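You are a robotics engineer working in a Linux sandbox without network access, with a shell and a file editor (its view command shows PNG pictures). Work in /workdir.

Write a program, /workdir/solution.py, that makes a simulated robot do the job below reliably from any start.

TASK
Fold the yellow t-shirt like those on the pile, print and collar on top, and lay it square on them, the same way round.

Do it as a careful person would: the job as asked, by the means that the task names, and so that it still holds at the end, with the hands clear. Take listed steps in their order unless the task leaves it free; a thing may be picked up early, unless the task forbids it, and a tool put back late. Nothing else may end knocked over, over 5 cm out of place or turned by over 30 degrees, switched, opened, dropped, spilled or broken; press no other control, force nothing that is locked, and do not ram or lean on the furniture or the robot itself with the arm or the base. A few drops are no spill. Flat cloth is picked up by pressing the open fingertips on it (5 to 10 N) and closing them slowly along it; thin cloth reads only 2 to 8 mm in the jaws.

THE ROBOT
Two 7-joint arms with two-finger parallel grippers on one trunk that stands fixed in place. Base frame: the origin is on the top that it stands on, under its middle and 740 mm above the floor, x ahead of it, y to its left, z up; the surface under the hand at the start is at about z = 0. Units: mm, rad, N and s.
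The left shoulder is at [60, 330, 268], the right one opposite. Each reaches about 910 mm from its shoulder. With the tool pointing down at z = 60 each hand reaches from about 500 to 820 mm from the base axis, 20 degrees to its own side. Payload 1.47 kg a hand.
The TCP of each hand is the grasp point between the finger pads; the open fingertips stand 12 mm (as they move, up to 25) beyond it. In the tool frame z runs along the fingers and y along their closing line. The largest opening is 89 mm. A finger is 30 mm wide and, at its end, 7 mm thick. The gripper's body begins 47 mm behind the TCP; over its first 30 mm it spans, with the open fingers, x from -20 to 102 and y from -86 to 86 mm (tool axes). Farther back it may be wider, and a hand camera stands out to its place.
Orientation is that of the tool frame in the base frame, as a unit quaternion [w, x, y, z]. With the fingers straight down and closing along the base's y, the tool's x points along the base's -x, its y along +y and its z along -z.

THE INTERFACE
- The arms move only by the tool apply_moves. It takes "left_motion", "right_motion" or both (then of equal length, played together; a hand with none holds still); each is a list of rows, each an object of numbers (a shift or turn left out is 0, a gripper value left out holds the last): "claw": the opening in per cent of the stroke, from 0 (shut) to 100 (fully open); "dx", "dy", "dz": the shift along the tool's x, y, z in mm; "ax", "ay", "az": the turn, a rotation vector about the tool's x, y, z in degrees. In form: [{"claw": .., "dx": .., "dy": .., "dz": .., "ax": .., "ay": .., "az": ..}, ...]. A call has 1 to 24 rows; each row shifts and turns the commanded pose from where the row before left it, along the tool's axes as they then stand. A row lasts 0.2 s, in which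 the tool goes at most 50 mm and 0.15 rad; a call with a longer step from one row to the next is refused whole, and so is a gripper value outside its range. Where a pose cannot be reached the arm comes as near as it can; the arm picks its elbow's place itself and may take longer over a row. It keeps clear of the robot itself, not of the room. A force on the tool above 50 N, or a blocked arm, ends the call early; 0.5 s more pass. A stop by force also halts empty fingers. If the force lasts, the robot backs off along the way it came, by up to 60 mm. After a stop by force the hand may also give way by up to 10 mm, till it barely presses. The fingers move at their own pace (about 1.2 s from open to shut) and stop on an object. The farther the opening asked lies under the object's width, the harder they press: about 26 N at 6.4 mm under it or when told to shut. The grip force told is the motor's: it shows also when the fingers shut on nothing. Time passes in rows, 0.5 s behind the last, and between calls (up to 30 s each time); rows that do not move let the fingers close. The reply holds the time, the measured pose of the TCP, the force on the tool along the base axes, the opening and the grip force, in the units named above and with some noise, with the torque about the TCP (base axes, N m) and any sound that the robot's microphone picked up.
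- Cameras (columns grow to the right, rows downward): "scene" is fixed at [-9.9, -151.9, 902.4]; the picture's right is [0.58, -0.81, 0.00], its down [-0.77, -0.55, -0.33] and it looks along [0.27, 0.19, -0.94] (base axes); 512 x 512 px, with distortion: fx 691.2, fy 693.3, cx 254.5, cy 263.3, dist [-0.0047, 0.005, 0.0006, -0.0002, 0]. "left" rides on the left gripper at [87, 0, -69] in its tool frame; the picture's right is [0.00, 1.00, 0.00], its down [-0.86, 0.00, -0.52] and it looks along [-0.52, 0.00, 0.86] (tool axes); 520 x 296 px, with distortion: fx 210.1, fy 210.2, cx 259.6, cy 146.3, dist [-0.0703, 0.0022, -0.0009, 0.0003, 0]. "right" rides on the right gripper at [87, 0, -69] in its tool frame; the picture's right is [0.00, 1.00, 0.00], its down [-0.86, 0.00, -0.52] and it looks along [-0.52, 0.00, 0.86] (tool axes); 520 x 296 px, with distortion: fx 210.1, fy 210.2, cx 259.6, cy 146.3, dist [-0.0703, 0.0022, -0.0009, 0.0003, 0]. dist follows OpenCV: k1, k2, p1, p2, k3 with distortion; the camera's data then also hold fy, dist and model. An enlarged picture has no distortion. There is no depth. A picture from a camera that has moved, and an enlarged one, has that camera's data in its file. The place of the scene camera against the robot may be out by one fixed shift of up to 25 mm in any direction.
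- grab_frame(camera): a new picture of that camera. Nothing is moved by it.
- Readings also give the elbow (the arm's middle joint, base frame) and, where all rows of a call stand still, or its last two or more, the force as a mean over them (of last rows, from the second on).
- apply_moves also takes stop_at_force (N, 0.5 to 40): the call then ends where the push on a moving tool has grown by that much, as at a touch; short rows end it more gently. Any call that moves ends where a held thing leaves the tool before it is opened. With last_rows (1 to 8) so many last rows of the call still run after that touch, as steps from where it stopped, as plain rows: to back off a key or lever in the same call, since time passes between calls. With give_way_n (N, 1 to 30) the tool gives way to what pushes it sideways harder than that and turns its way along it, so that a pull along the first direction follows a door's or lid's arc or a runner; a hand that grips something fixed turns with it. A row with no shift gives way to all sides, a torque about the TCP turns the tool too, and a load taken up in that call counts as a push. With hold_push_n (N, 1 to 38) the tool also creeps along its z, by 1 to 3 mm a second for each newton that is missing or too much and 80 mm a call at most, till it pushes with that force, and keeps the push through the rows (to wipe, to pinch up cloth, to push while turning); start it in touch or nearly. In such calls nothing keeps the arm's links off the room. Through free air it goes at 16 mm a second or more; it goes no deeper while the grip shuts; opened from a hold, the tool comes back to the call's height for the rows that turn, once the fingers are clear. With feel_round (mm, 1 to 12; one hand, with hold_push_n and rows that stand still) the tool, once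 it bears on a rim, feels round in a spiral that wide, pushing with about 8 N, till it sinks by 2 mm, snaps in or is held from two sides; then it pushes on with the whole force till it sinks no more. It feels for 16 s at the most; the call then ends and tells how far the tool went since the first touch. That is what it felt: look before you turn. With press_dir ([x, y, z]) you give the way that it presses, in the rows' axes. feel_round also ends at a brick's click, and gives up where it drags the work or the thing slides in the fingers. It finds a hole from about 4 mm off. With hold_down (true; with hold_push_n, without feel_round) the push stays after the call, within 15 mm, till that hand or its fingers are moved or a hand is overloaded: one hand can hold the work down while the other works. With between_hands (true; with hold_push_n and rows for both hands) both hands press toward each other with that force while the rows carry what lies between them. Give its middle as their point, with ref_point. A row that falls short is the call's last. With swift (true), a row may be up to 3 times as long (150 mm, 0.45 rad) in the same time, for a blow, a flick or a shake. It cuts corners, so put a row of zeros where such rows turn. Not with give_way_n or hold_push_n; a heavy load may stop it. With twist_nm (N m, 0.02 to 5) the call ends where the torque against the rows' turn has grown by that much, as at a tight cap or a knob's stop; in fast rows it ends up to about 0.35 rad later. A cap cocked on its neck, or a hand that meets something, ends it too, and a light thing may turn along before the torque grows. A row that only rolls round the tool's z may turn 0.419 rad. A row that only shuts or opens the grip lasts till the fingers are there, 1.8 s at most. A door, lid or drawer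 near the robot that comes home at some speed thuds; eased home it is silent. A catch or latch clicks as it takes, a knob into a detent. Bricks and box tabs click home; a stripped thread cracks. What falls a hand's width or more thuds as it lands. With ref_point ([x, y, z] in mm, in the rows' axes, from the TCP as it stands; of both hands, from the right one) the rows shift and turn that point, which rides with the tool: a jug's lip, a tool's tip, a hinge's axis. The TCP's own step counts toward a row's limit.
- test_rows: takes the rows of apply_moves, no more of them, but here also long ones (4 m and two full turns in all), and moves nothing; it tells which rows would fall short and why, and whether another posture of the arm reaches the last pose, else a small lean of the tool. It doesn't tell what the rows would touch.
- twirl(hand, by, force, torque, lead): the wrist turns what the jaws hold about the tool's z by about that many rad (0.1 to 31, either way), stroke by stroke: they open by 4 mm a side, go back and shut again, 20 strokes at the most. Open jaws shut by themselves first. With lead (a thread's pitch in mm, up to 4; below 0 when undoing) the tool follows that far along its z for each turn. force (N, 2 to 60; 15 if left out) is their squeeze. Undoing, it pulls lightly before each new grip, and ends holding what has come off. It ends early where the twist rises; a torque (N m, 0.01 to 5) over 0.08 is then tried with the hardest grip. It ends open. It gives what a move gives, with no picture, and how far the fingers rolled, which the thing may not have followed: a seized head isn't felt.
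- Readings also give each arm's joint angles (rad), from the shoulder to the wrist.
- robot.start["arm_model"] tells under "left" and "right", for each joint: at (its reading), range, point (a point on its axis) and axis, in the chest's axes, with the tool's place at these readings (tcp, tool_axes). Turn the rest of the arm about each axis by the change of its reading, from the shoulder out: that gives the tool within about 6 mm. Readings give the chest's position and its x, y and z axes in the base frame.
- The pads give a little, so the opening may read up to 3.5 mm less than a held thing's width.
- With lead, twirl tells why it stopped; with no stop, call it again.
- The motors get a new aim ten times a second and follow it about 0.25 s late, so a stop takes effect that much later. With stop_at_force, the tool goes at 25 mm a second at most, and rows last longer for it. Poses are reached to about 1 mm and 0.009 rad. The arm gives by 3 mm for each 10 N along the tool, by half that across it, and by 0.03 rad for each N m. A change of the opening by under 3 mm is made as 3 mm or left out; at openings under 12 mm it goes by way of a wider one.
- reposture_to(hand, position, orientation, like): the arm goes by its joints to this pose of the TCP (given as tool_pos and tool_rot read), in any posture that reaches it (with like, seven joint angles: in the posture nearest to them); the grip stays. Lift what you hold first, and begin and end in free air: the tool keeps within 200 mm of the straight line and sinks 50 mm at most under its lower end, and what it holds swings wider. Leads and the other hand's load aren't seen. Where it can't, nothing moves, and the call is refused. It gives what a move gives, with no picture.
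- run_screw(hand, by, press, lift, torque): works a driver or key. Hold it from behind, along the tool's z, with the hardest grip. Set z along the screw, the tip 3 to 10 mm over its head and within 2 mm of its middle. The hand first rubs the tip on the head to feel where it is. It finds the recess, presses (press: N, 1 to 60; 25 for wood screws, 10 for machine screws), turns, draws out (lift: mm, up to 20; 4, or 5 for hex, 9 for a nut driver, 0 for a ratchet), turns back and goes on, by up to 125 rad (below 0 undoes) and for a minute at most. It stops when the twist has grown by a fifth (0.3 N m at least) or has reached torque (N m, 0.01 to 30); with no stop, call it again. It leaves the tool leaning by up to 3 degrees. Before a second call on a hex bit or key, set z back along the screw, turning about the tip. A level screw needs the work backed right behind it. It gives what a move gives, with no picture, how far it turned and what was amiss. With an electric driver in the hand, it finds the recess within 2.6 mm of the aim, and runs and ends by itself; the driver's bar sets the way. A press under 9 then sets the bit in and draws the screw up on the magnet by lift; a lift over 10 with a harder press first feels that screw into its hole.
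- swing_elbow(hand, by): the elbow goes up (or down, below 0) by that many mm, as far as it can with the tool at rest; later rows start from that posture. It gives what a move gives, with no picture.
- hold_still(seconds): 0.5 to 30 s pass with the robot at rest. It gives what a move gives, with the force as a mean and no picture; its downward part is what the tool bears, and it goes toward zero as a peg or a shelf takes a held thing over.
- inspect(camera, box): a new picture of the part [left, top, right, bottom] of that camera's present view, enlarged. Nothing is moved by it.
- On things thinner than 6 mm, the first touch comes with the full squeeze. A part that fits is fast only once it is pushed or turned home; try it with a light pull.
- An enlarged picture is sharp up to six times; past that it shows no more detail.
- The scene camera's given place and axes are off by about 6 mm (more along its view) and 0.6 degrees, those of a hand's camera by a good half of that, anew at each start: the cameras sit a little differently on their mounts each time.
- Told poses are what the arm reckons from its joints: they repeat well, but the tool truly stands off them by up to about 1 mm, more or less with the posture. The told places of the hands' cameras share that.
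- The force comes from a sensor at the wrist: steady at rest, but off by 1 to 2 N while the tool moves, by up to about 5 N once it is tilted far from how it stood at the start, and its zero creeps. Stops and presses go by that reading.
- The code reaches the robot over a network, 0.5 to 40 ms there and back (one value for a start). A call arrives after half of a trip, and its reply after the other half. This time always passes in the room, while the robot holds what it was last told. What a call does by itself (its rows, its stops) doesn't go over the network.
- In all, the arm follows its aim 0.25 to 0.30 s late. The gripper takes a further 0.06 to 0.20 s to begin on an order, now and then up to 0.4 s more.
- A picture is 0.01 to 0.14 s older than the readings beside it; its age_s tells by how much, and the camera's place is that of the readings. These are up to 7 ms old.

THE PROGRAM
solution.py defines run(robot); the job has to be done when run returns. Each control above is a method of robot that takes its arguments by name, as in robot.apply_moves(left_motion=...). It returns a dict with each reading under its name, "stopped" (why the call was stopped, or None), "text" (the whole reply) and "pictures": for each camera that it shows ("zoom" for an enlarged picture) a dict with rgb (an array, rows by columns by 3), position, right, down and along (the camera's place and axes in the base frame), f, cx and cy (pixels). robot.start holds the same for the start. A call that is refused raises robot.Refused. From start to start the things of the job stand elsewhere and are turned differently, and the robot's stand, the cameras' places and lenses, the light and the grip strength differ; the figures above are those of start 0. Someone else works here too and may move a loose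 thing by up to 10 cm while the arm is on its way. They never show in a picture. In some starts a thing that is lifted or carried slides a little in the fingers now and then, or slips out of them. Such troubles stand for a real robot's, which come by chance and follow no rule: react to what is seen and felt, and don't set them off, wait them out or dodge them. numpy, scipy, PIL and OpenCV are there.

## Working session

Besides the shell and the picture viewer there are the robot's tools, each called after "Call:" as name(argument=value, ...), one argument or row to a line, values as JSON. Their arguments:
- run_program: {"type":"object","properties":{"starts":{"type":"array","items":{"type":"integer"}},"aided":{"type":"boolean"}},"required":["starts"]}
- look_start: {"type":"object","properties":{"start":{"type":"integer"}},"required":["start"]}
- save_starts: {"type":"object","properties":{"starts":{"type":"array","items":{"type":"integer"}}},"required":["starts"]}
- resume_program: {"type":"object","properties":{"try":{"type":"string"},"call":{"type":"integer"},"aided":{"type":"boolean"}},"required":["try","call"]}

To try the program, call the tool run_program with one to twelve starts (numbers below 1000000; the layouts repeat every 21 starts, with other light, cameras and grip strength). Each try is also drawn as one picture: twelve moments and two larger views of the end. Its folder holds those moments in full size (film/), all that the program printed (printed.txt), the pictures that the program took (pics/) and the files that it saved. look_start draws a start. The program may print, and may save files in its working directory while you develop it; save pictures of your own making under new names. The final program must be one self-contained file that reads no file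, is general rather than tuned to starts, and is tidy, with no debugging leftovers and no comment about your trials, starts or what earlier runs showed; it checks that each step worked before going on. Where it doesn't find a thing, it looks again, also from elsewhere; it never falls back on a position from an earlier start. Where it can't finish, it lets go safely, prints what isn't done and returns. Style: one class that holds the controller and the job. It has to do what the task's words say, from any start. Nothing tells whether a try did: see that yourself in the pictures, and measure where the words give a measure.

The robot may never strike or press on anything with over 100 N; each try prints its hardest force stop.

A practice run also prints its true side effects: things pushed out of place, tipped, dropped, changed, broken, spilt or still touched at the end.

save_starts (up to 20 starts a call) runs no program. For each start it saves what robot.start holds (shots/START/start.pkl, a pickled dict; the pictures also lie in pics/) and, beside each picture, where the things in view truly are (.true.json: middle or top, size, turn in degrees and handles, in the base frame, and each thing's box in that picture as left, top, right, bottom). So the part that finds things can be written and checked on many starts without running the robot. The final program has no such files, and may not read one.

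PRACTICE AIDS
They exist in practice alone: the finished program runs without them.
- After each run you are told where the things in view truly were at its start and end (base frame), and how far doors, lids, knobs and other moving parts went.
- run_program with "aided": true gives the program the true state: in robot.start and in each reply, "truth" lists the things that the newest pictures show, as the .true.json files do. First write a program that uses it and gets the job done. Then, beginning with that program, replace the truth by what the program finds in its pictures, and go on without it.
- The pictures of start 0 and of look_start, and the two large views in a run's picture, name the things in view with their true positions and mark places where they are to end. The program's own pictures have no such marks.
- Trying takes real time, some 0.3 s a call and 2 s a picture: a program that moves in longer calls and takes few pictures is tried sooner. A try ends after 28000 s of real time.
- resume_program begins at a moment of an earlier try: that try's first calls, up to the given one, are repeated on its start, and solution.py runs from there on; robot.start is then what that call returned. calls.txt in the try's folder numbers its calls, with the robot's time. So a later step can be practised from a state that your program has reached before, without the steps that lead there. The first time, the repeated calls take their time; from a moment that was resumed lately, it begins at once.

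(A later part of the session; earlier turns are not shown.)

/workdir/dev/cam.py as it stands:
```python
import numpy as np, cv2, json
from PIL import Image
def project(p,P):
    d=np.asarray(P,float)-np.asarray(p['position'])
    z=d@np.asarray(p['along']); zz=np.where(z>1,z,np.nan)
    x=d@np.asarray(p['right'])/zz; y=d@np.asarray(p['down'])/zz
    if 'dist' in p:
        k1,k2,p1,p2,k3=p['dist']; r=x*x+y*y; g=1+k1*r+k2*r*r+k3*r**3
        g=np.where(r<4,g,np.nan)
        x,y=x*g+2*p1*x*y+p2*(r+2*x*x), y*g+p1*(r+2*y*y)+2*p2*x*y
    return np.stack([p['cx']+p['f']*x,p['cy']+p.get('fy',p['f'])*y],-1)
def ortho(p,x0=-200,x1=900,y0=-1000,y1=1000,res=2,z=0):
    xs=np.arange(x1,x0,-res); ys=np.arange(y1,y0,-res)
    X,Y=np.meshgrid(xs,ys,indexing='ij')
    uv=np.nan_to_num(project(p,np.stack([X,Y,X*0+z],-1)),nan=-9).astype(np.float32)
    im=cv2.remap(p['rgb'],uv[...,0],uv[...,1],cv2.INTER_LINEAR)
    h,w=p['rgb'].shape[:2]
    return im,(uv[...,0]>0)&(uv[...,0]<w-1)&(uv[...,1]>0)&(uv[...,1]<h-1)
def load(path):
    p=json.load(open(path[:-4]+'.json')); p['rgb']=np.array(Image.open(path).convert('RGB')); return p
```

```bash
cd /workdir; sed -n 330,620p src/6_job.py
```

```text
        ways = 2 * alongs - alongs.mean() - 32
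        self.note("halve", alongs, asides)
        choices = [self.turning(dict(zip(HANDS, starts[::order])), dict(zip(HANDS, ways[::order])),
                                -lie.axis, 24, 0.2) for order in (1, -1)]
        grasp, turn, retreat = self.best_plan(choices, self.pile)
        self.pinch(grasp, 46, -lie.axis, 5.0)
        self.glide(turn, 28)
        self.release(retreat, 35)
        self.spot = placed(lie, SHIRT_LENGTH / 4, 0)

    def packet_in(self, cloth, lie):
        """The halved shirt, with its middle line from the fold toward the collar; checks its shape."""
        for _ in range(2):
            start, end = np.percentile(local(lie, cloth.points)[:, 0], [0.5, 99.9])
            if abs(end - start - self.pile.length) > 40:
                raise Mishap("the halved shirt has the wrong length")
            lie = Lie(placed(lie, start, 0), lie.axis)
            rows = np.arange(20, end - start - 40, 10)
            sides = np.array([self.edges(lie, cloth, row - 5, row + 5) for row in rows])
            slope, middle = np.polyfit(rows - rows.mean(), sides.mean(1), 1)
            asides = middle + np.arange(-65, 66, 10)
            tilt, fold = np.polyfit(asides - middle, -self.top_edge(Lie(lie.origin, -lie.axis), cloth, -asides), 1)
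            axis = unit(heading(lie.axis) + np.degrees(slope - tilt) / 2)
            lie = Lie(placed(lie, rows.mean(), middle) - (rows.mean() - fold) * axis, axis)
        size = np.array([end - start, np.percentile(np.diff(sides), 80)]) - [self.pile.length, self.pile.width]
        mark = local(lie, cloth.printed).mean(0) if len(cloth.printed) * CELL ** 2 > 3000 else None
        self.note("packet", size, "crooked", np.degrees(slope + tilt), "print", mark, "neck", self.neck(cloth, lie))
        if mark is None or abs(mark[1]) > 20 or not ((size > [-16, -16]) & (size < [28, 26])).all():
            raise Mishap("the halved shirt is not neat")
        total = local(lie, cloth.points)[:, 0].max()
        asides = self.edges(lie, cloth, total - 65, total - 40) + [19, -19]
        along = self.top_edge(lie, cloth, np.r_[asides, asides + [-10, 10]]).max() - 19
        self.note("picks", along, asides, total)
        return Packet(lie, np.array([[along, aside] for aside in asides]), total)

    def stacking(self, packet, pile):
        """The stages that lift the packet by its open end and lay it on a pile."""
        lie, picks, total = packet
        last = 90 + wrap(pile.collar, 180)
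        order = 1 if abs(wrap(last - pile.collar - 90)) < 90 else -1
        line = 90 + wrap(heading(order * across(lie.axis)) - 90)
        line = line if abs(line - last) < 180 else line - 360 * np.sign(line - last)
        spots = {hand: (placed(lie, *pick), line + 90) for hand, pick in zip(HANDS, picks[::-order])}
        along, aside = np.mean(picks, axis=0)
        centre, span = placed(lie, along, aside), np.ptp(picks[:, 1]) + 2
        target = Lie(placed(pile_lie(pile), 6 - total / 2, aside), unit(pile.collar))
        hang = along - 27
        lift = [self.pair(centre - 40 * lie.axis, 90, line, span, firm=0.2)]
        lift += self.wheel((centre - 90 * lie.axis, placed(target, -15, 0)), pile.top + hang + 60, (line, last), span)
        lay = [self.pair(placed(target, share * hang, 0), pile.top + rise * hang + 26, last, span,
                         firm=max(0.2, share / 2), lean=-lean * target.axis, bias=2)
               for share, rise, lean in ((-0.08, 0.88, 0), (0.3, 0.68, 0.1), (0.7, 0.36, 0.3), (1, 0, 0.5))]
        return [self.approach(spots, 0.0, -0.38 * lie.axis), lift[:1], lift[1:], lay, self.leaving(lay[-1], 60 * target.axis, 0)]

    def stack(self, packet):
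        """Takes the packet through all its layers beside the collar, and lays it on the pile."""
        grasp, peel, lift, lay, retreat = self.best_plan([self.stacking(packet, self.pile)], self.pile)
        self.pinch(grasp, 64, -packet.lie.axis, 10.0)
        self.glide(peel, 25)
        self.stacked = True
        self.glide(lift, 30)
        self.settle(1.0)
        self.glide(lay, 20)
        self.release(retreat, 45)

    def lies_square(self):
        """Whether the shirt lies on the pile with its print in place and nothing sticking out; it then joins the pile."""
        pile, lie = self.pile, pile_lie(self.pile)
        view = self.look(above(pile.centre, pile.top), 0, 470.0)[1]
        mark = self.print_centre(view, pile.top + 28, pile.centre)
        if mark is None:
            return False
        mask = self.blobs(self.solid(*self.colours(view, pile.top + 20)[:2]), 0)[0]
        points = local(lie, self.cells[mask])
        beyond = np.array([-points.min(0), points.max(0)]) - [pile.length / 2, pile.width / 2]
        off = local(lie, mark) - pile.mark
        self.note("square", beyond.ravel(), "print off", off)
        seen = self.fit_pile(view, pile.top + 28, mark)
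        if seen is None or (beyond > [22, 18]).any() or (abs(off) > [28, 16]).any():
            return False
        self.pile = laden(pile)._replace(mark=local(lie, mark), skew=wrap(seen.collar - pile.collar))
        return True

    def take_away(self, places, z, courses):
        """Pinches the shirt at the first of some places that gives a hold, and sets it down elsewhere."""
        for place in places:
            hands = sorted(HANDS, key=lambda hand: length(SHOULDER[hand][:2] - (place + courses[0][0][0]) / 2))
            choices = [[self.approach({hand: (place, jaws)}, z)] for hand in hands for jaws in (90, 0)]
            with suppress(Mishap):
                self.pinch(self.best_plan(choices, None)[0], 50)
                self.set_down(courses)
                break
        self.recover()
        self.stacked = False

    # ------------------------------------------------------------ sliding the pile

    @staticmethod
    def slid(pile, cells):
        """The pile when it is moved by whole steps along its length and its width."""
        steps = PUSH_STEP * np.asarray(cells)
        return pile._replace(centre=pile.centre + steps @ [unit(pile.collar), unit(pile.collar + 90)])

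    def pushes(self, pile, cloth=None):
        """The ways to push squarely on a side of the pile, each with the steps from here at which it works."""
        cells = np.array(list(product(range(-26, 27), repeat=2)))
        x, y = self.slid(pile, cells).centre.T
        moved = self.slid(pile, cells[:, None])
        gaps = (pile_distance(moved, COLUMNS[:, :2]) - COLUMNS[:, 2]).min(-1)
        free = (gaps >= min(gaps[len(cells) // 2] - 1, 10)) & (x > 170) & (x <= max(self.far - 115, pile.centre[0]))
        free &= (y > self.ends[0] + 150) & (y < self.ends[1] - 150)
        if cloth:
            gaps = pile_distance(moved, cloth.outline[::4]).min(-1)
            free &= gaps >= min(gaps[len(cells) // 2] - 1, 25)
        cells, ways = cells[free], []
        for hand, face, (back, lean, cost) in product(HANDS, range(4), LEANS):
            step, yaw = unit(90 * face).round().astype(int), pile.collar + 90 * face
            touch = pile.centre - ((pile.length, pile.width)[face % 2] / 2 + 9) * unit(yaw)
            pose = np.array([*touch, 15 * np.sin(np.radians(lean)) - 9, yaw + 180 * back, lean * (2 * back - 1), 0])
            strain = 0.0
            for start in (cells - step, cells):
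                poses = self.outward(hand, pose + np.pad(self.slid(pile, start).centre - pile.centre, ((0, 0), (0, 4))))
                strain = np.maximum(strain, self.lone_strain(hand, poses, None if back else self.slid(pile, cells[:, None])))
            ways.append(Push(hand, pose, step, cost, set(map(tuple, cells[strain < EASY].tolist()))))
        return ways

    @staticmethod
    def outward(hand, poses):
        """The same poses, with their yaws counted from the way in which the arm reaches out."""
        reach = heading(poses[..., :2] - SHOULDER[hand][:2])
        return poses + np.multiply.outer(reach + wrap(poses[..., 3] - reach) - poses[..., 3], YAW)

    @staticmethod
    def routes(pushes, starts, sense):
        """The places that pushes lead to (sense 1) or come from (-1), each with its cost and the first push."""
        found, queue = {}, sorted((cost, cell, ()) for cell, cost in starts.items())
        while queue:
            cost, cell, first = heappop(queue)
            if cell in found:
                continue
            found[cell] = cost, first
            for index, push in enumerate(pushes):
                (along, aside), count, there = (sense * push.step).tolist(), 0, cell
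                while there in push.works:
                    if there not in found:
                        heappush(queue, (cost + 1 + push.cost + count / 25, there, first or (index, count)))
                    there, count = (there[0] + along, there[1] + aside), count + 1
        return found

    def shove(self, push, count):
        """Pushes the pile by its lowest shirt with both open fingers, and sees where it went."""
        forward = np.r_[(self.slid(self.pile, push.step).centre - self.pile.centre) / PUSH_STEP, 0, 0, 0, 0]
        hand, touch = push.hand, self.outward(push.hand, push.pose)
        self.home = self.pile.centre if self.home is None else self.home
        self.hover({hand: [touch - 25 * forward + 120 * UP]}, 100)
        self.glide({hand: [touch - 22 * forward]}, 30)
        with suppress(Mishap):
            self.glide({hand: [touch + count * PUSH_STEP * forward]}, 18, stop_at_force=25)
        end = self.aim[hand]
        for _ in range(2):
            with suppress(Mishap):
                self.glide({hand: [end - 18 * forward, end - 25 * forward + 130 * UP]}, 30)
                break
        self.pile = self.pile._replace(centre=self.pile.centre + (end - touch)[:2])
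        self.check_pile()

    def homing(self, cell):
        """The cost of leaving the pile at a place."""
        home = self.pile.centre if self.home is None else self.home
        return (length(self.slid(self.pile, cell).centre - home) / 20) ** 2

    def can_stack(self, pile, limit=EASY):
        """Whether both hands reach over a pile with ease."""
        picks = np.array([[pile.length - 15, aside] for aside in (-76, 76)])
        _, _, lift, lay, retreat = self.stacking(Packet(pile_lie(pile), picks, pile.length + 10), pile)
        plan = self.plan([lift[-1:], lay, retreat], pile)
        return plan.strain < limit and plan.cost < 65 * limit

    def slide_pile(self, cloth):
        """Makes one push toward a place for the pile that is beside the work and within reach of both hands.

        Returns False if there is no such place from which it can also be pushed back.
        """
        pushes = self.pushes(self.pile, cloth)
        there = self.routes(pushes, {(0, 0): 0.0}, 1)
        homes = {cell: self.homing(cell) for cell in product(range(-26, 27), repeat=2) if self.homing(cell) < 3}
        back = self.routes(self.pushes(laden(self.pile)), homes, -1)
        options, tried = [], []
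        for cell in there.keys() & back.keys() - {(0, 0)}:
            moved = self.slid(self.pile, cell)
            off = length(moved.centre - [min(360.0, self.far - 135), 350 * self.pile_side(moved)])
            if self.room(moved) >= self.room_needed() + 10 and off < 200:
                options.append((there[cell][0] + back[cell][0] + off / 100, cell))
        for _, cell in sorted(options):
            if all(length(np.subtract(cell, other)) > 1.5 for other in tried):
                tried.append(cell)
                if self.can_stack(self.slid(self.pile, cell)):
                    index, count = there[cell][1]
                    self.shove(pushes[index], count)
                    return True
        return False

    def make_room(self):
        """Slides the pile off the work place if it stands there. Returns the cloth as it then lies."""
        for _ in range(7):
            cloth = self.see_shirt()
            if self.room(self.pile) >= self.room_needed() - 10:
                return cloth
            if not self.slide_pile(cloth):
                aside = np.sign(self.pile.centre[1] - self.spot[1])
                goal = np.array([self.middle_line(), self.pile.centre[1] + 330 * aside])
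                self.take_away([self.spot], 0.0, [[(goal, 520), (goal, 70)]])
        raise Mishap("there is no room to fold")

    def bring_pile(self, cloth):
        """Sees where the pile is, and slides it nearer if both hands cannot reach it."""
        self.check_pile()
        for _ in range(5):
            if self.can_stack(self.pile, 0.6) or not self.slide_pile(cloth):
                return

    def return_pile(self):
        """Slides the pile back to where it stood."""
        for _ in range(6):
            if self.home is None or self.homing((0, 0)) < 1:
                return
            pushes = self.pushes(self.pile)
            there = self.routes(pushes, {(0, 0): 0.0}, 1)
            first = there[min(there, key=lambda cell: there[cell][0] + self.homing(cell))][1]
            if not first:
                break
            self.shove(pushes[first[0]], first[1])
        if length(self.home - self.pile.centre) > 42:
            raise Mishap("the pile is not back in its place")

    # --------------------------------------------------------------------- the job

    def fold(self):
        """Folds the shirt from however it lies. Returns the cloth and the packet."""
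        _, lie = self.fold_sides(*self.flatten())
        for _ in range(4):
            with suppress(Miss):
                self.halve(self.see_closely(placed(lie, SHIRT_LENGTH - 40, 0)), lie)
                break
        cloth = self.see_closely(placed(lie, SHIRT_LENGTH / 5, 0))
        return cloth, self.packet_in(cloth, Lie(lie.origin, -lie.axis))

    def fold_and_stack(self):
        """One go at the whole job. Raises Mishap unless the shirt ends square on the pile."""
        if self.stacked:
            places = [placed(pile_lie(self.pile), along, 0) for along in (40, -50, 0)]
            self.take_away(places, self.pile.top + 12, self.trails())
        cloth, packet = self.fold()
        self.bring_pile(cloth)
        for _ in range(3):
            with suppress(Miss):
                self.stack(packet)
                break
            packet = self.packet_in(self.see_closely(placed(packet.lie, 0.6 * packet.length, 0)), packet.lie)
        if not (self.stacked and self.lies_square()):
            raise Mishap("the shirt does not lie square on the pile")

    def run(self):
        undone = []
        for _ in range(ROUNDS):
            try:
                if self.pile is None:
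                    self.find_pile()
                self.fold_and_stack()
                undone = []
                break
            except Mishap as mishap:
                undone = [mishap]
                self.note("MISHAP", mishap)
                with suppress(Mishap):
                    self.recover()
        for step in (self.return_pile, self.rest):
            try:
                step()
            except Mishap as mishap:
                undone.append(mishap)
        print("Not done: " + "; ".join(map(str, undone)) if undone else "The shirt lies folded on the pile.")


def run(robot):
    ShirtFolder(robot).run()
```

```bash
cd /workdir; cat dev/devjob.py dev/build.sh dev/offline.py dev/slides.py; cat tmp/batch_solution.py; ls dev; ls runs | tail -30
```

```text
import sys,time,pickle,glob,os,traceback
sys.path.insert(0,'/workdir/dev')
from job import *
np.set_printoptions(precision=1,suppress=True,linewidth=200)
class Proxy:
    def __init__(s,robot,n=0): s._r=robot; s.n=n; s.Refused=robot.Refused; s.start=robot.start; s.truth=robot.start.get('truth'); s.t=0
    def __getattr__(s,name):
        f=getattr(s._r,name)
        def g(**k):
            s.n+=1; r=f(**k)
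            if r.get('truth') and r.get('pictures'): s.truth=r['truth']
            s.t=r.get('t',s.t)
            return r
        return g
STATE=('far','ends','pile','home','spot','aim','holding','extra','stacked','mounts','misses')
class Dev(ShirtFolder):
    def __init__(s,robot,resume=None):
        s.t0=time.time(); s.extra={}
        super().__init__(Proxy(robot,resume[1] if resume else 0))
        if resume:
            f=glob.glob('/workdir/runs/%s*/state_%03d.pkl'%resume)[0]
            for k,v in pickle.load(open(f,'rb')).items(): setattr(s,k,v)
    def save(s):
        pickle.dump({k:getattr(s,k) for k in STATE if hasattr(s,k)},open('state_%03d.pkl'%s.robot.n,'wb'))
    def note(s,*w):
        if getattr(s,'plans',0): w=w+('plans',*s.plans[-4:]); s.plans=[]
        with open('log.txt','a') as f: print(f'[{time.time()-s.t0:.0f}s t={s.robot.t:.0f} c{s.robot.n}]',*w,file=f)
    def command(s,name,**k):
        super().command(name,**k)
        q=s.now
        extra=[l for l in q['text'].split('\n') if not l.startswith(('left_','right_','chest','t:')) and 'joints allow' not in l and 'as much as was asked' not in l]
        with open('moves.txt','a') as f:
            print(f'[{time.time()-s.t0:.0f}s t={s.robot.t:.0f} c{s.robot.n}]',name,{a:(len(b) if 'motion' in a else b) for a,b in k.items() if a not in('position','orientation','like')},*[f"{h[0]}:{np.round(s.measured(h)).astype(int).tolist()} F{q[h+'_wrist_force']} T{q[h+'_wrist_torque']} o{q[h+'_opening']} q3={q[h+'_joint angles'][2]:.1f} e{np.round(q[h+'_elbow']).astype(int).tolist()}" for h in HANDS],q['stopped'] or '',extra or '',file=f)
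    def shirt_truth(s):
        return next((t for t in s.robot.truth or [] if t['name']=='yellow t-shirt'),None)
    def snap(s,hand,*a):
        p=super().snap(hand,*a); t=s.shirt_truth()
        n=len(glob.glob('pics/*.png'))
        pickle.dump(dict(picture=p[-1],view=p,truth=s.robot.truth,far=s.far,ends=s.ends,pile=s.pile),open('snap_%03d.pkl'%s.robot.n,'wb'))
        if t: s.note('  true',np.round(t['own_corners'])[:,:3].astype(int).tolist(),'neck',t['neck'],t['lies_open'])
        return p
    def plan(s,*a):
        p=super().plan(*a); s.plans=getattr(s,'plans',[])+[f'{p.cost:.0f}/{p.strain:.2f}']; return p
def traced(name,save=False):
    def f(s,*a,**k):
        if save: s.save()
        s.note('>',name,*[np.round(x) if isinstance(x,np.ndarray) else x for x in a if not isinstance(x,(Cloth,dict,Push,Packet))],*[x[:3] for x in a if isinstance(x,Push)])
        r=getattr(ShirtFolder,name)(s,*a,**k)
        if name in('find_pile','check_pile'): s.note('  pile',s.pile,round(s.far),np.round(s.ends))
        if name=='see_shirt': s.note('  area',len(r.points)*4,'print',len(r.printed)*4)
        if name=='stretch': s.note('  span',length((s.aim['left']-s.aim['right'])[:2]).round(),s.now['stopped'])
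        if name=='pinch': s.note('  grip',[s.now[h+'_opening'] for h in a[0]])
        return r
    setattr(Dev,name,f)
for n in 'find_pile check_pile see_shirt return_pile'.split(): traced(n,True)
for n in 'halve tuck trail spread stretch lay_out fold_side stack shove bring_pile pinch take_away set_down'.split(): traced(n)
cd /workdir; cat src/1_head.py src/2_init.py src/3_plan.py src/4_move.py src/5_see.py src/6_job.py > dev/job.py
import sys,time; sys.path.insert(0,'/workdir/dev')
import job
from job import *
from cam import load
np.set_printoptions(precision=2,suppress=True,linewidth=170)
A=lambda *a:np.array(a,float)
LAY={0:(680,-900,600,265,-425,-96),1:(675,-620,880,204,-80,-104),2:(565,-510,990,221,534,91),3:(565,-715,780,318,348,111),4:(565,-790,685,351,310,89),5:(560,-800,700,326,253,120),6:(565,-480,1010,218,549,61),7:(565,-700,800,326,321,91),8:(665,-585,890,259,-148,-62),9:(565,-405,1100,290,692,75),10:(580,-900,590,277,111,79),11:(560,-700,800,364,349,76),12:(670,-790,700,287,-416,-79),13:(515,-450,1050,213,640,83),14:(530,-650,850,296,491,98),15:(462,-595,895,290,512,81),16:(565,-600,900,268,455,80),17:(565,-600,900,277,402,97),18:(565,-650,850,328,388,73),19:(462,-795,700,274,281,82),20:(562,-900,600,263,88,105)}
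class Off(ShirtFolder):
    def __init__(s,k=4):
        s.cells = ORIGIN + CELL * np.moveaxis(np.indices(GRID), 0, -1)
        f,a,b,x,y,t=LAY[k]; s.far=f; s.ends=(a,b); s.pile=Pile(A(x,y),wrap(t+90),213,180,53); s.home=None; s.stacked=False; s.misses=0; s.mounts={}; s.holding=set(); s.aim={h:s.rest_pose(h) for h in HANDS}; s.log=[]
    def plan(s,st,pile,*a):
        p=super().plan(st,pile,*a); s.log.append((p,pile)); return p
    def pinch(s,*a): pass
    def peek(s): pass
    def settle(s,t): pass
    def hover(s,*a): pass
    def glide(s,p,*a,**k):
        for h in p: s.aim[h]=np.array(p[h][-1])
    def release(s,*a): pass
    def command(s,*a,**k): pass
    def stretch(s,m): pass
    def check_pile(s): pass
    def shove(s,p,n):
        a=s.pile.centre; super().shove(p,n); print('   shove',a.round(),s.pile.centre.round(),p.hand,p.pose[3:5].round())
    def crease_seen(s,*a): pass
    def report(s,tag,verbose=.45):
        from why import why
        out=f"{tag}:"+','.join(f"{p.cost:.0f}/{p.strain:.2f}" for p,_ in s.log[-4:])
        if s.log and min(p.strain for p,_ in s.log)>verbose:
            p,pile=min(s.log,key=lambda a:a[0].strain); p=p._replace(paths={h:np.vstack([q[h] for q in p.paths]) for h in p.paths[0]})
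            out+='\n   '+why(s,p,pile,vars(job))+'\n  '
        s.log=[]; return out
    def shape(s,poly):
        m=np.zeros(GRID,np.uint8); cv2.fillPoly(m,[((np.array(poly)-ORIGIN)/CELL)[:,::-1].astype(np.int32)],1)
        c=cv2.findContours(m,cv2.RETR_EXTERNAL,cv2.CHAIN_APPROX_NONE)[0][0]
        return Cloth(s.cells[m>0],ORIGIN+CELL*c[:,0,::-1],[])
    def tee(s,lie,half):
        return s.shape([placed(lie,t,a) for t,a in half]+[placed(lie,t,-a) for t,a in half[::-1]])
FLAT=[(0,159),(240,159),(250,190),(350,190),(385,135),(425,58),(418,10)]
STRIP=[(0,90),(405,90),(425,58),(418,10)]
PACKET=[(203,90),(405,90),(425,58),(418,10)]
SLEEVED=[(0,159),(240,159),(300,240),(320,230)]
def attempt(f,*a):
    try: return f(*a)
    except Mishap as m: print('MISHAP',m)
if __name__=='__main__':
  for k in map(int,sys.argv[1:]):
    t=time.time(); j=Off(k); o=[f'== {k}']; s=j.pile_side()
    hy={1:200,8:180}.get(k,j.pile.centre[1]-s*330); heap=j.shape([A(300,hy)+110*unit(a) for a in range(0,360,30)])
    j.heap=heap; j.spot=A(300,hy); j.see_shirt=lambda:j.heap
    def ta(pl,z,g): g=g[0][0][0]; j.heap=j.shape([g+110*unit(a) for a in range(0,360,30)]); j.spot=g; o.append(f'aside {g}')
    j.take_away=ta
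    if j.room(j.pile)<j.room_needed(): attempt(j.make_room); o.append(j.report(f'bring {j.pile.centre.round()}'))
    s=j.pile_side(); w=j.work_centre(); o.append(f'work {w}')
    attempt(j.trail,heap,A(200,hy+40)); o.append(j.report('trail'))
    y=j.wide_centre(285); x=min(390,j.far-130); long=j.shape([(x,y-260),(x+60,y),(x,y+250),(x-60,y)])
    for e in j.far_ends(long): attempt(j.trail,long,e); o.append(j.report('trail'))
    attempt(j.spread,long,j.far_ends(long),1,False); o.append(j.report('spread'))
    end=min(j.far-35,515); y=j.wide_centre(245); c=j.tee(Lie(A(min(j.far-70,515),y),A(-1,0)),SLEEVED)
    for q in (1,-1): attempt(j.spread,c,[A(max(end-290,200),y+q*120),A(end,y-q*240)],-1,False); o.append(j.report('spread2'))
    for up in (True,False): attempt(j.lay_out,c,j.find_hem(c),up); o.append(j.report('lay'))
    for d in (s,):
        lie=Lie(w-A(0,d*212),A(0,d)); c=j.tee(lie,FLAT); hem=j.find_hem(c); l2=j.spread_lie(c,hem)
        attempt(j.lay_out,c,hem,False); o.append(j.report('\n relay'));attempt(j.spread,c,j.sleeve_tips(c,hem),-1,True); o.append(j.report('respread'))
        for q in (1,-1): attempt(j.fold_side,j.flap(c,l2,q),l2,q); o.append(j.report('fold'))
        j.see_shirt=lambda:j.tee(lie,PACKET); attempt(j.halve,j.tee(lie,STRIP),lie); o.append(j.report('halve'))
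        l3=Lie(placed(lie,400,0),-lie.axis); pk=j.packet_in(j.tee(l3,PACKET)._replace(printed=np.tile(placed(l3,270,0),(1000,1))),l3); j.bring_pile(j.tee(l3,PACKET)); attempt(j.stack,pk); o.append(j.report(f'stack {j.pile.centre.round()}'))
        j.pile=laden(j.pile)
        if j.home is not None: attempt(j.return_pile); j.log=[]
    print(' '.join(o),f'{time.time()-t:.0f}s',flush=True)
import sys; sys.path.insert(0,'/workdir/dev')
from offline import *
for k in map(int,sys.argv[1:]):
    t=time.time(); j=Off(k); s=j.pile_side(); print('==',k,j.pile.centre,j.pile.collar)
    hy={1:200,8:180}.get(k,j.pile.centre[1]-s*330); j.heap=j.shape([A(280,hy)+110*unit(a) for a in range(0,360,30)]); j.spot=A(280,hy); j.see_shirt=lambda:j.heap
    def ta(pl,z,g): g=g[0][0][0]; j.heap=j.shape([g+110*unit(a) for a in range(0,360,30)]); j.spot=g; print('   aside',g)
    j.take_away=ta; attempt(j.make_room); s=j.pile_side(); w=j.work_centre(); lie=Lie(w-A(0,s*212),A(0,s)); j.note=lambda *a:0
    l3=Lie(placed(lie,400,0),-lie.axis); c=j.tee(l3,PACKET); pk=j.packet_in(c._replace(printed=np.tile(placed(l3,270,0),(1000,1))),l3); j.bring_pile(c); j.log=[]; attempt(j.stack,pk); print('  ',j.report('stack',9))
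    j.pile=laden(j.pile); attempt(j.return_pile); print('   %.0fs'%(time.time()-t),flush=True)
import sys; sys.path.insert(0,'/workdir/dev')
from devjob import *
class Late(Exception): pass
class Timed(Dev):
    def see_shirt(s):
        if time.time()-s.t0>2700: raise Late()
        return super().see_shirt()
def run(robot):
    import job; job.ROUNDS=1; job.SPREAD_MOVES=10
    j=Timed(robot)
    try: j.run()
    except Exception: j.note(traceback.format_exc())
    j.note('END'); j.save()
    if j.pile:
        try: j.look(above(j.pile.centre,60),0,470.); j.rest()
        except Exception: j.note(traceback.format_exc())
__pycache__
base.py
brief.sh
build.sh
cam.py
devjob.py
ed.py
ends.py
exp.py
grid.py
job.py
join.py
kin.py
last.sh
lib.py
masks.py
multi.py
mv.py
offline.py
pinches.py
replay.py
result.py
shapes.py
shear.py
sheet.py
slides.py
snaps.py
steps.py
why.py
039_start9
040_start4
041_start4
042_start0
042_start1
042_start10
042_start13
042_start15
042_start19
042_start2
042_start3
042_start5
042_start6
042_start8
042_start9
043_start4
044_start4
045_start4
046_start21
046_start22
046_start23
046_start26
046_start27
046_start29
046_start30
046_start33
046_start34
046_start36
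046_start37
046_start41
```

```bash
cd /workdir; cat dev/why.py; (timeout 550 python dev/offline.py 0 1 2 3 4 5 6 7 8 9 > tmp/off1.txt 2>&1 &) ; timeout 550 python dev/offline.py 10 11 12 13 14 15 16 17 18 19 20 > tmp/off2.txt 2>&1; sleep 20; cat tmp/off1.txt tmp/off2.txt | cut -c1-420
```

```text
import numpy as np
def why(j,plan,pile,G):
    RADII=G['RADII']; out=[]
    dense=j.subdivide(plan.paths,60); B={}
    for h,poses in dense.items():
        Q,S=j.upright_posture(h,poses); b=B[h]=j.balls(h,Q); st=j.strain(Q,b,S,pile); k=st.argmax()
        out.append(f"{h} strain {st[k]:.2f} at {poses[k].astype(int)} q {Q[k].round(2)} short {S[k]:.0f} rear {(b[k,:,0]-RADII).min():.0f} front {(b[k,:,0]+RADII).max():.0f}")
    if len(B)==2:
        g=np.linalg.norm(B['left'][:,:,None]-B['right'][:,None],axis=-1)-RADII[:,None]-RADII; k=np.unravel_index(g.argmin(),g.shape); out.append(f"gap {g.min():.0f} {list(map(int,k))} {dense['left'][k[0]].astype(int)} {dense['right'][k[0]].astype(int)}")
    return '\n   '.join(out)
== 0 work [360.  -0.] trail:1/0.00 trail:0/0.00 trail:1/0.00 spread:2/0.00 spread2:3/0.00 spread2:3/0.00 lay:8/0.02 lay:11/0.10 
 relay:7/0.02 respread:3/0.00 fold:6/0.04 fold:5/0.01 halve:15/0.21,12/0.10 stack [ 265. -425.]:16/0.14,31/0.19 12s
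MISHAP there is no room to fold
MISHAP the arms cannot reach
== 1 aside [ 360. -410.] aside [360. 250.] aside [ 360. -410.] aside [360. 250.] aside [ 360. -410.] aside [360. 250.] aside [ 360. -410.] bring [204. -80.]: work [360.   295.59] trail:4/0.00 trail:0/0.00 trail:0/0.00 spread:0/0.00 spread2:3/0.00 spread2:0/0.00 lay:104/2.74,104/2.74
   left strain 0.00 at [493 388  90   0   0 -12] q [ 0.23  0.1   0.    2.28 -0.28  0.84  0.42] short 0 rear -18 front 605
   right strain 2.74 at [226 530  44 -37  30  30] q [1.35 1.43 0.   0.51 0.37 0.53 1.89] short 1 rear -18 front 314
   gap 24 [56, 0, 7] [493 530  56   0   0 -12] [226 530  56 -41  33  27]
   lay:3510/125.68
   left strain 0.01 at [226 492  19   0   0 -12] q [ 0.87 -0.27  0.    2.92 -0.21  0.67  1.07] short 0 rear -27 front 337
   right strain 125.68 at [493 527  19  29 -48  24] q [ 1.1   1.59  0.    0.4  -0.18  0.24  0.56] short 66 rear -18 front 502
   gap 28 [43, 8, 7] [226 325 157   0  24  24] [493 320 157  -1   0  36]
   
 relay:149/2.74,149/2.74,4325/125.68
   left strain 0.00 at [493 388  90   0   0 -12] q [ 0.23  0.1   0.    2.28 -0.28  0.84  0.42] short 0 rear -18 front 605
   right strain 2.74 at [226 530  44 -37  30  30] q [1.35 1.43 0.   0.51 0.37 0.53 1.89] short 1 rear -18 front 314
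   gap 24 [65, 0, 7] [493 530  56   0   0 -12] [226 530  56 -41  33  27]
   respread:1/0.00 fold:3/0.00 fold:3/0.09 halve:909/37.32,57/0.63
   left strain 0.00 at [434 223 135   0   0 -12] q [-0.17 -0.21 -0.    2.48 -0.28  0.85  0.01] short 0 rear -30 front 545
   right strain 0.63 at [286 520  24  75 -48   0] q [ 1.31  1.38  0.    0.76 -0.01  0.16  0.01] short 0 rear -18 front 334
   gap 24 [5, 10, 15] [434 158 102   0   0   0] [286 158 102  15 -12   0]
   stack [204. -80.]:2/0.01,4145/375.58 17s
MISHAP the arms cannot reach
== 2 work [360.   0.] trail:3/0.00 trail:0/0.00 trail:0/0.00 spread:1/0.00 spread2:2/0.00 spread2:2/0.00 lay:7/0.02 lay:9/0.03 
 relay:6/0.02 respread:3/0.02 fold:5/0.01 fold:6/0.04 halve:18/0.26,13/0.03 stack [221. 534.]:81/1.27,81/1.27,109/1.22,109/1.22
   left strain 0.00 at [304 318 281 -51   6  -6] q [-0.06 -0.67 -0.    2.37  0.01  1.58  0.84] short 0 rear -142 front 397
   right strain 0.30 at [ 99 459 179  16  36  36] q [1.31 1.05 0.   0.78 0.9  1.14 0.91] short 0 rear -18 front 318
   gap 15 [56, 0, 13] [ 96 603 179 -74   0   0] [ 99 459 179  16  36  36]
   11s
== 3 work [360.   -36.69] trail:1/0.00 trail:1/0.00 trail:0/0.00 spread:1/0.00 spread2:2/0.00 spread2:3/0.02 lay:6/0.02 lay:10/0.01 
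 relay:6/0.02 respread:3/0.00 fold:7/0.09 fold:5/0.02 halve:18/0.26,11/0.03 stack [318. 348.]:16/0.07,25/0.12 8s
== 4 work [360.   -44.34] trail:1/0.00 trail:1/0.00 trail:0/0.00 spread:1/0.00 spread2:2/0.02 spread2:4/0.05 lay:6/0.03 lay:10/0.01 
 relay:6/0.03 respread:3/0.01 fold:8/0.13 fold:5/0.02 halve:26/0.17,11/0.01 stack [351. 310.]:12/0.04,21/0.13 8s
   shove [326. 253.] [395. 293.] right [210.  12.]
   shove [395. 293.] [365. 345.] left [300.  12.]
   shove [365. 345.] [395. 293.] left [120.  12.]
   shove [395. 293.] [326. 253.] left [30. 12.]
== 5 bring [365. 345.]:19/0.09,19/0.09 work [360.   -48.73] trail:0/0.00 trail:1/0.00 trail:0/0.00 spread:1/0.00 spread2:2/0.00 spread2:4/0.07 lay:6/0.02 lay:10/0.02 
 relay:6/0.02 respread:3/0.01 fold:9/0.16 fold:5/0.02 halve:19/0.26,10/0.00 stack [365. 345.]:19/0.09,32/0.14 16s
   shove [218. 549.] [375. 462.] left [511.  12.]
   shove [375. 462.] [218. 549.] left [331.  12.]
== 6 work [360.   0.] trail:3/0.00 trail:0/0.00 trail:0/0.00 spread:1/0.00 spread2:2/0.00 spread2:2/0.00 lay:7/0.02 lay:9/0.03 
 relay:6/0.02 respread:3/0.02 fold:5/0.01 fold:6/0.04 halve:18/0.26,13/0.03 stack [375. 462.]:647/19.28,15/0.07,15/0.07,29/0.47 12s
== 7 work [360.   -33.34] trail:1/0.00 trail:1/0.00 trail:0/0.00 spread:1/0.00 spread2:2/0.01 spread2:3/0.02 lay:6/0.01 lay:9/0.03 
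 relay:6/0.01 respread:3/0.00 fold:7/0.11 fold:5/0.02 halve:23/0.09,11/0.03 stack [326. 321.]:14/0.23,21/0.11 9s
   shove [ 259. -148.] [ 362. -342.] right [478.  12.]
   shove [ 362. -342.] [ 259. -148.] right [298.  12.]
== 8 bring [ 362. -342.]:4/0.00 work [360.    49.72] trail:3/0.00 trail:0/0.00 trail:1/0.00 spread:2/0.00 spread2:5/0.12 spread2:2/0.00 lay:6/0.03 lay:11/0.06 
 relay:6/0.03 respread:2/0.01 fold:5/0.02 fold:9/0.15 halve:15/0.03,12/0.34 stack [ 362. -342.]:4/0.00,21/0.20 10s
   shove [290. 692.] [406. 661.] left [525.  12.]
   shove [406. 661.] [328. 371.] left [435.  12.]
   shove [328. 371.] [406. 661.] left [615.   6.]
   shove [406. 661.] [290. 692.] left [345.   6.]
== 9 work [360.   0.] trail:6/0.08 trail:0/0.00 trail:0/0.00 spread:1/0.00 spread2:2/0.00 spread2:2/0.00 lay:7/0.02 lay:9/0.03 
 relay:6/0.02 respread:3/0.02 fold:5/0.01 fold:6/0.04 halve:18/0.26,13/0.03 stack [328. 371.]:7887/117.10,11/0.04,11/0.04,22/0.06 12s
   shove [277. 111.] [323. 347.] left [619.  12.]
   shove [323. 347.] [277. 111.] left [439.  12.]
== 10 bring [323. 347.]:14/0.09 work [360.   -24.58] trail:4/0.00 trail:1/0.00 trail:0/0.00 spread:2/0.00 spread2:2/0.02 spread2:3/0.03 lay:6/0.01 lay:9/0.03 
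 relay:6/0.01 respread:3/0.00 fold:6/0.06 fold:5/0.03 halve:15/0.26,11/0.03 stack [323. 347.]:14/0.09,28/0.51 12s
== 11 work [360.   -26.59] trail:1/0.00 trail:1/0.00 trail:0/0.00 spread:1/0.00 spread2:2/0.00 spread2:3/0.00 lay:6/0.00 lay:9/0.03 
 relay:6/0.02 respread:3/0.00 fold:6/0.07 fold:5/0.03 halve:18/0.26,12/0.03 stack [364. 349.]:9/0.04,20/0.10 9s
== 12 work [360.  -0.] trail:1/0.00 trail:0/0.00 trail:1/0.00 spread:2/0.00 spread2:3/0.00 spread2:3/0.00 lay:8/0.02 lay:11/0.10 
 relay:7/0.02 respread:3/0.00 fold:6/0.04 fold:5/0.01 halve:15/0.21,12/0.10 stack [ 287. -416.]:14/0.31,27/0.19 9s
   shove [213. 640.] [392. 618.] left [533.  12.]
   shove [392. 618.] [360. 360.] left [443.  12.]
   shove [360. 360.] [392. 618.] left [623.   6.]
   shove [392. 618.] [213. 640.] left [353.  12.]
== 13 work [330.   0.] trail:5/0.08 trail:0/0.00 trail:0/0.00 spread:0/0.00 spread2:2/0.01 spread2:2/0.01 lay:9/0.29 lay:12/0.08 
 relay:9/0.29,14/0.08 respread:3/0.03 fold:7/0.06 fold:6/0.02 halve:18/0.07,15/0.27 stack [360. 360.]:1676/44.52,9/0.04,9/0.04,17/0.15 12s
== 14 work [345.   0.] trail:3/0.11 trail:0/0.00 trail:0/0.00 spread:0/0.00 spread2:2/0.01 spread2:2/0.00 lay:8/0.03 lay:9/0.04 
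 relay:7/0.03 respread:3/0.01 fold:6/0.04 fold:6/0.02 halve:20/0.13,12/0.04 stack [296. 491.]:17/0.04,26/0.05 8s
== 15 work [277.   0.] trail:3/0.00 trail:0/0.00 trail:0/0.00 spread:0/0.00 spread2:2/0.01 spread2:2/0.01 lay:8/0.06 lay:17/0.17 
 relay:8/0.06 respread:5/0.00 fold:14/0.14 fold:6/0.02 halve:22/0.08,22/0.33 stack [290. 512.]:27/0.16,47/0.36 9s
== 16 work [360.   0.] trail:1/0.00 trail:1/0.00 trail:0/0.00 spread:1/0.00 spread2:2/0.00 spread2:2/0.00 lay:7/0.02 lay:9/0.03 
 relay:6/0.02 respread:3/0.02 fold:5/0.01 fold:6/0.04 halve:18/0.26,13/0.03 stack [268. 455.]:26/0.31,53/0.15,53/0.15 10s
== 17 work [360.   0.] trail:2/0.01 trail:1/0.00 trail:0/0.00 spread:1/0.00 spread2:2/0.00 spread2:2/0.00 lay:7/0.02 lay:9/0.03 
 relay:6/0.02 respread:3/0.02 fold:5/0.01 fold:6/0.04 halve:18/0.26,13/0.03 stack [277. 402.]:18/0.10,29/0.29 10s
== 18 work [360.   0.] trail:1/0.00 trail:1/0.00 trail:0/0.00 spread:1/0.00 spread2:2/0.00 spread2:3/0.00 lay:7/0.02 lay:9/0.03 
 relay:6/0.02 respread:3/0.02 fold:5/0.01 fold:6/0.04 halve:18/0.26,13/0.03 stack [328. 388.]:11/0.04,23/0.03 10s
   shove [274. 281.] [282. 340.] left [622.  12.]
   shove [282. 340.] [274. 281.] left [442.  12.]
== 19 bring [282. 340.]:18/0.08 work [277.   -26.03] trail:0/0.00 trail:1/0.00 trail:1/0.04 spread:1/0.04 spread2:2/0.00 spread2:5/0.00 lay:8/0.02 lay:22/0.17,22/0.17 
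 relay:10/0.04,35/0.49,35/0.49 respread:4/0.03 fold:24/0.43 fold:6/0.05 halve:27/0.14,27/0.14,21/0.14 stack [282. 340.]:18/0.08,41/0.10 12s
   shove [263.  88.] [289.  -9.] right [105.  12.]
   shove [289.  -9.] [424.  28.] left [195.  12.]
   shove [424.  28.] [341. 337.] left [285.  12.]
   shove [341. 337.] [398. 124.] left [105.   6.]
   shove [398. 124.] [263.  88.] left [15. 12.]
== 20 bring [341. 337.]:13/0.01,13/0.01,13/0.01 work [360.   -40.26] trail:4/0.03 trail:1/0.00 trail:0/0.00 spread:1/0.00 spread2:2/0.00 spread2:3/0.03 lay:6/0.02 lay:9/0.01 
 relay:6/0.02 respread:3/0.03 fold:8/0.11 fold:5/0.02 halve:18/0.26,11/0.02 stack [341. 337.]:13/0.01,23/0.12 13s
```

```bash
cd /workdir; cat runs/046_start22/log.txt | cut -c1-330 | head -60; tail -30 runs/046_start22/calls.txt | cut -c1-300
```

```text
[1s t=1 c1] > find_pile
[25s t=17 c11]   true [[233, 189, 1], [197, 245, 1], [173, 281, 5], [284, 124, 1]] neck [210.0, 310.0, 1.0] 0.24
[29s t=19 c14]   true [[233, 189, 1], [197, 245, 1], [173, 281, 5], [284, 124, 1]] neck [210.0, 310.0, 1.0] 0.24
[39s t=25 c17]   true [[233, 189, 1], [197, 245, 1], [173, 281, 5], [284, 124, 1]] neck [210.0, 310.0, 1.0] 0.24
[44s t=27 c20]   true [[233, 189, 1], [197, 245, 1], [173, 281, 5], [284, 124, 1]] neck [210.0, 310.0, 1.0] 0.24
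[54s t=32 c23]   true [[233, 189, 1], [197, 245, 1], [173, 281, 5], [284, 124, 1]] neck [210.0, 310.0, 1.0] 0.24
[54s t=32 c23] calibrated right 4 [162.8 -66.5  59.4  -1.   -1.9   0.5] [-0.3 -0.8  1. ] [1.6]
[58s t=33 c26]   true [[233, 189, 1], [197, 245, 1], [173, 281, 5], [284, 124, 1]] neck [210.0, 310.0, 1.0] 0.24
[58s t=33 c26]   pile Pile(centre=array([199.8, -77.7]), collar=np.float64(-10.954063415527344), length=np.float64(213.77054726321853), width=np.float64(182.79697646396113), top=np.float64(59.40183318459287), mark=array([-37.9,   5.2])) 680 [-602.  898.]
[58s t=33 c26] > see_shirt
[64s t=36 c29]   true [[233, 189, 1], [197, 245, 1], [173, 281, 5], [284, 124, 1]] neck [210.0, 310.0, 1.0] 0.24
[64s t=36 c29]   area 36004 print 0
[66s t=36 c29] > take_away [array([205., 211.])] 0.0 [[(array([ 360. , -407.7]), 520), (array([ 360. , -407.7]), 70)]]
[66s t=36 c29] > pinch 50 plans 0/0.00
[80s t=46 c36] > see_shirt
[90s t=52 c41]   true [[233, 189, 1], [197, 245, 1], [173, 281, 5], [284, 124, 1]] neck [210.0, 310.0, 1.0] 0.24
[91s t=52 c41]   area 35288 print 0
[92s t=52 c41] > take_away [array([209., 212.])] 0.0 [[(array([ 360. , -407.7]), 520), (array([ 360. , -407.7]), 70)]]
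[92s t=52 c41] > pinch 50 plans 0/0.00
[107s t=64 c49] > see_shirt
[114s t=68 c53]   true [[233, 189, 1], [197, 245, 1], [173, 281, 5], [284, 124, 1]] neck [210.0, 310.0, 1.0] 0.24
[115s t=68 c53]   area 35316 print 0
[116s t=68 c53] > take_away [array([209., 213.])] 0.0 [[(array([ 360. , -407.7]), 520), (array([ 360. , -407.7]), 70)]]
[116s t=68 c53] > pinch 50 plans 0/0.00
[285s t=82 c58]   grip [4.3]
[285s t=82 c58] > set_down [[(array([ 360. , -407.7]), 520), (array([ 360. , -407.7]), 70)]]
[469s t=99 c66] > see_shirt plans 1/0.00
[477s t=102 c70]   true [[358, -439, 1], [360, -403, 1], [334, -386, 15], [422, -472, 1]] neck [344.0, -347.0, 7.0] 0.17
[477s t=102 c70]   area 25548 print 0
[479s t=102 c70] > shove 11 ('left', array([ 180.7, -176.3,   -7.4,  259. ,    6. ,    0. ]), array([0, 1])) plans 5/0.00
[488s t=110 c77] MISHAP an arm has no free way
[488s t=110 c77] > return_pile
[491s t=113 c78] END
[497s t=116 c81]   true [[358, -439, 1], [360, -403, 1], [334, -386, 15], [422, -472, 1]] neck [344.0, -347.0, 7.0] 0.17
41 63.8 s reposture_to
42 65.6 s reposture_to
43 67.9 s reposture_to
44 68.0 s grab_frame
45 68.0 s inspect
46 71.5 s reposture_to
47 74.8 s reposture_to
48 77.0 s apply_moves
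49 79.1 s apply_moves
50 81.9 s apply_moves
51 83.9 s apply_moves
52 86.2 s reposture_to
53 90.6 s apply_moves
54 91.5 s apply_moves
55 93.4 s reposture_to
56 96.2 s apply_moves
57 98.0 s apply_moves
58 99.2 s apply_moves
59 101.0 s reposture_to
60 102.5 s apply_moves
61 102.6 s grab_frame
62 102.6 s inspect
63 106.1 s reposture_to
64 107.7 s reposture_to
65 109.9 s reposture_to
66 113.1 s reposture_to
67 115.8 s reposture_to
68 115.9 s grab_frame
69 115.9 s inspect
70 118.8 s reposture_to
```

```bash
cd /workdir; cat runs/042_start1/log.txt | cut -c1-250 | head -30; diff tmp/src_046/3_plan.py src/3_plan.py; diff tmp/src_046/4_move.py src/4_move.py
```

```text
[1s t=1 c1] > find_pile
[25s t=17 c11]   true [[233, 189, 1], [197, 245, 1], [174, 281, 5], [284, 124, 1]] neck [210.0, 310.0, 1.0] 0.24
[29s t=19 c14]   true [[233, 189, 1], [197, 245, 1], [174, 281, 5], [284, 124, 1]] neck [210.0, 310.0, 1.0] 0.24
[38s t=25 c17]   true [[233, 189, 1], [197, 245, 1], [174, 281, 5], [284, 124, 1]] neck [210.0, 310.0, 1.0] 0.24
[42s t=27 c20]   true [[233, 189, 1], [197, 245, 1], [174, 281, 5], [284, 124, 1]] neck [210.0, 310.0, 1.0] 0.24
[50s t=32 c23]   true [[233, 189, 1], [197, 245, 1], [174, 281, 5], [284, 124, 1]] neck [210.0, 310.0, 1.0] 0.24
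[50s t=32 c23] calibrated right 4 [164.2 -68.5  36.4   1.9   0.9   0.5] [-0.9  2.3  1.5] [2.]
[54s t=33 c26]   true [[233, 189, 1], [197, 245, 1], [174, 281, 5], [284, 124, 1]] neck [210.0, 310.0, 1.0] 0.24
[54s t=33 c26]   pile Pile(centre=array([199.9, -80.8]), collar=np.float64(-11.309928894042969), length=np.float64(222.58711224018026), width=np.float64(189.48702637405657), top=np.float64(36.37017516505728), mark=array([-39.3,   4. ])) 684 [-592.  8
[54s t=33 c26] > see_shirt
[59s t=36 c29]   true [[233, 189, 1], [197, 245, 1], [174, 281, 5], [284, 124, 1]] neck [210.0, 310.0, 1.0] 0.24
[59s t=36 c29]   area 34352 print 0
[62s t=36 c29] > take_away [array([210., 206.])] 0.0 [[(array([ 360. , -410.8]), 520), (array([ 360. , -410.8]), 70)]]
[62s t=36 c29] > pinch 50 plans 0/0.00
[186s t=46 c33]   grip [6.7]
[186s t=46 c33] > set_down [[(array([ 360. , -410.8]), 520), (array([ 360. , -410.8]), 70)]]
[692s t=64 c42] > see_shirt plans 1/0.00
[701s t=68 c46]   true [[337, -443, 1], [347, -400, 1], [333, -371, 19], [436, -446, 4]] neck [337.0, -342.0, 3.0] 0.19
[701s t=68 c46]   area 27144 print 0
[706s t=68 c46] > shove 20 ('left', array([ 179.6, -182.5,   -5.2,  258.7,    7. ,    0. ]), array([0, 1])) plans 7/0.10
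[724s t=84 c54] MISHAP a hand fell short
[724s t=84 c54] > return_pile
[727s t=86 c55] END
[733s t=89 c58]   true [[337, -443, 1], [347, -400, 1], [333, -371, 19], [436, -446, 4]] neck [337.0, -342.0, 3.0] 0.19
76c76
<         own = self.clash(balls[..., WRIST:, :], RADII[WRIST:], balls[..., :2, :], RADII[:2] - 20)
---
>         own = self.clash(balls[..., WRIST:, :], balls[..., :2, :], RADII[WRIST:], RADII[:2] - 20)
81c81
<     def clash(balls, radii, others, other_radii):
---
>     def clash(balls, others, radii=SHY_RADII, other_radii=SHY_RADII):
91c91
<         return self.strain(joints, balls, short, pile, caution) + self.clash(balls, RADII, self.resting(OTHER[hand]), RADII)
---
>         return self.strain(joints, balls, short, pile, caution) + self.clash(balls, self.resting(OTHER[hand]))
105c105,106
<             cost += 3 * way.bias * length(tool_frame(pose)[1][..., :2, 2] - way.lean) ** 2
---
>             axes = tool_frame(pose)[1]
>             cost += 3 * way.bias * length(axes[..., :2, 2] - way.lean) ** 2
107c108,109
<                 cost += 1e3 * (angles[..., 2] != 0) + 0.1 * abs(angles[..., 1] / 12) ** 4
---
>                 rising = axes[..., 2, 1] * (axes[..., :2, 1] @ way.lean) > 0
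>                 cost += 1e3 * ((angles[..., 2] != 0) & ~rising) + 0.1 * abs(angles[..., 1] / 12) ** 4
179c181
<                     here[likely] += 10 * self.clash(mine[likely], RADII, other, RADII)
---
>                     here[likely] += 10 * self.clash(mine[likely], other)
187c189
<         strain = np.maximum(strain, self.clash(taken["left"], RADII, taken["right"], RADII)).max()
---
>         strain = np.maximum(strain, self.clash(taken["left"], taken["right"])).max()
222c224
<     def approach(spots, z=0.0):
---
>     def approach(spots, z=0.0, lean=(0.0, 0.0)):
230c232,233
<         return [hover, {hand: Way(above(place, z), jaws, 1.0) for hand, (place, jaws) in spots.items()}]
---
>         return [hover, {hand: Way(above(place, z), jaws, 1.0, lean, 1 + 28 * length(lean))
>                         for hand, (place, jaws) in spots.items()}]
52c52
<             strain, least = (self.strain(state, mine, 0, None) + self.clash(mine, RADII, balls[OTHER[hand]], RADII)
---
>             strain, least = (self.strain(state, mine, 0, None) + self.clash(mine, balls[OTHER[hand]], RADII, RADII)
118c118
<         strain += 0.5 * self.clash(balls, RADII, self.balls(OTHER[hand], self.joints(OTHER[hand])), RADII)
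---
>         strain += 0.5 * self.clash(balls, self.balls(OTHER[hand], self.joints(OTHER[hand])), RADII, RADII)
172,173c172,177
<             sign = 0 if pinned is None else np.sign(tool_frame(path[-1])[1][:2, 1] @ pinned)
<             poses = path[-1] - np.outer(np.degrees(depth / np.maximum(2 * halves, 2.8 * depth + 1)), sign * ROLL)
---
>             level = path[-1] - path[-1, 5] * ROLL
>             sign = 0 if pinned is None else np.sign(tool_frame(level)[1][:2, 1] @ pinned)
>             tilts = np.arange(0.0, 21.0, 2.0)
>             joints, short = self.upright_posture(hand, level - np.outer(tilts, sign * ROLL))
>             most = tilts[self.strain(joints, self.balls(hand, joints), short, None) < BEARABLE].max(initial=0)
>             poses = level - np.outer(np.minimum(np.degrees(depth / (2 * halves + 1)), most), sign * ROLL)
176c180
<             starts[hand] = poses[0] + np.outer([45, 9 + depth / 2 + 15 * abs(np.sin(np.radians(path[-1, 4])))], UP)
---
>             starts[hand] = poses[0] + np.outer([45, 9 + depth / 2 + 15 * abs(np.sin(np.radians(level[4])))], UP)
179a184,185
>         stopped = self.now["stopped"]
>         self.set_claws([hand for hand in paths if self.now[hand + "_opening"] > 9], 0)
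183c189
<         if any(self.now[hand + "_opening"] < THINNEST for hand in paths):
---
>         if stopped or any(self.now[hand + "_opening"] < THINNEST for hand in paths):
```

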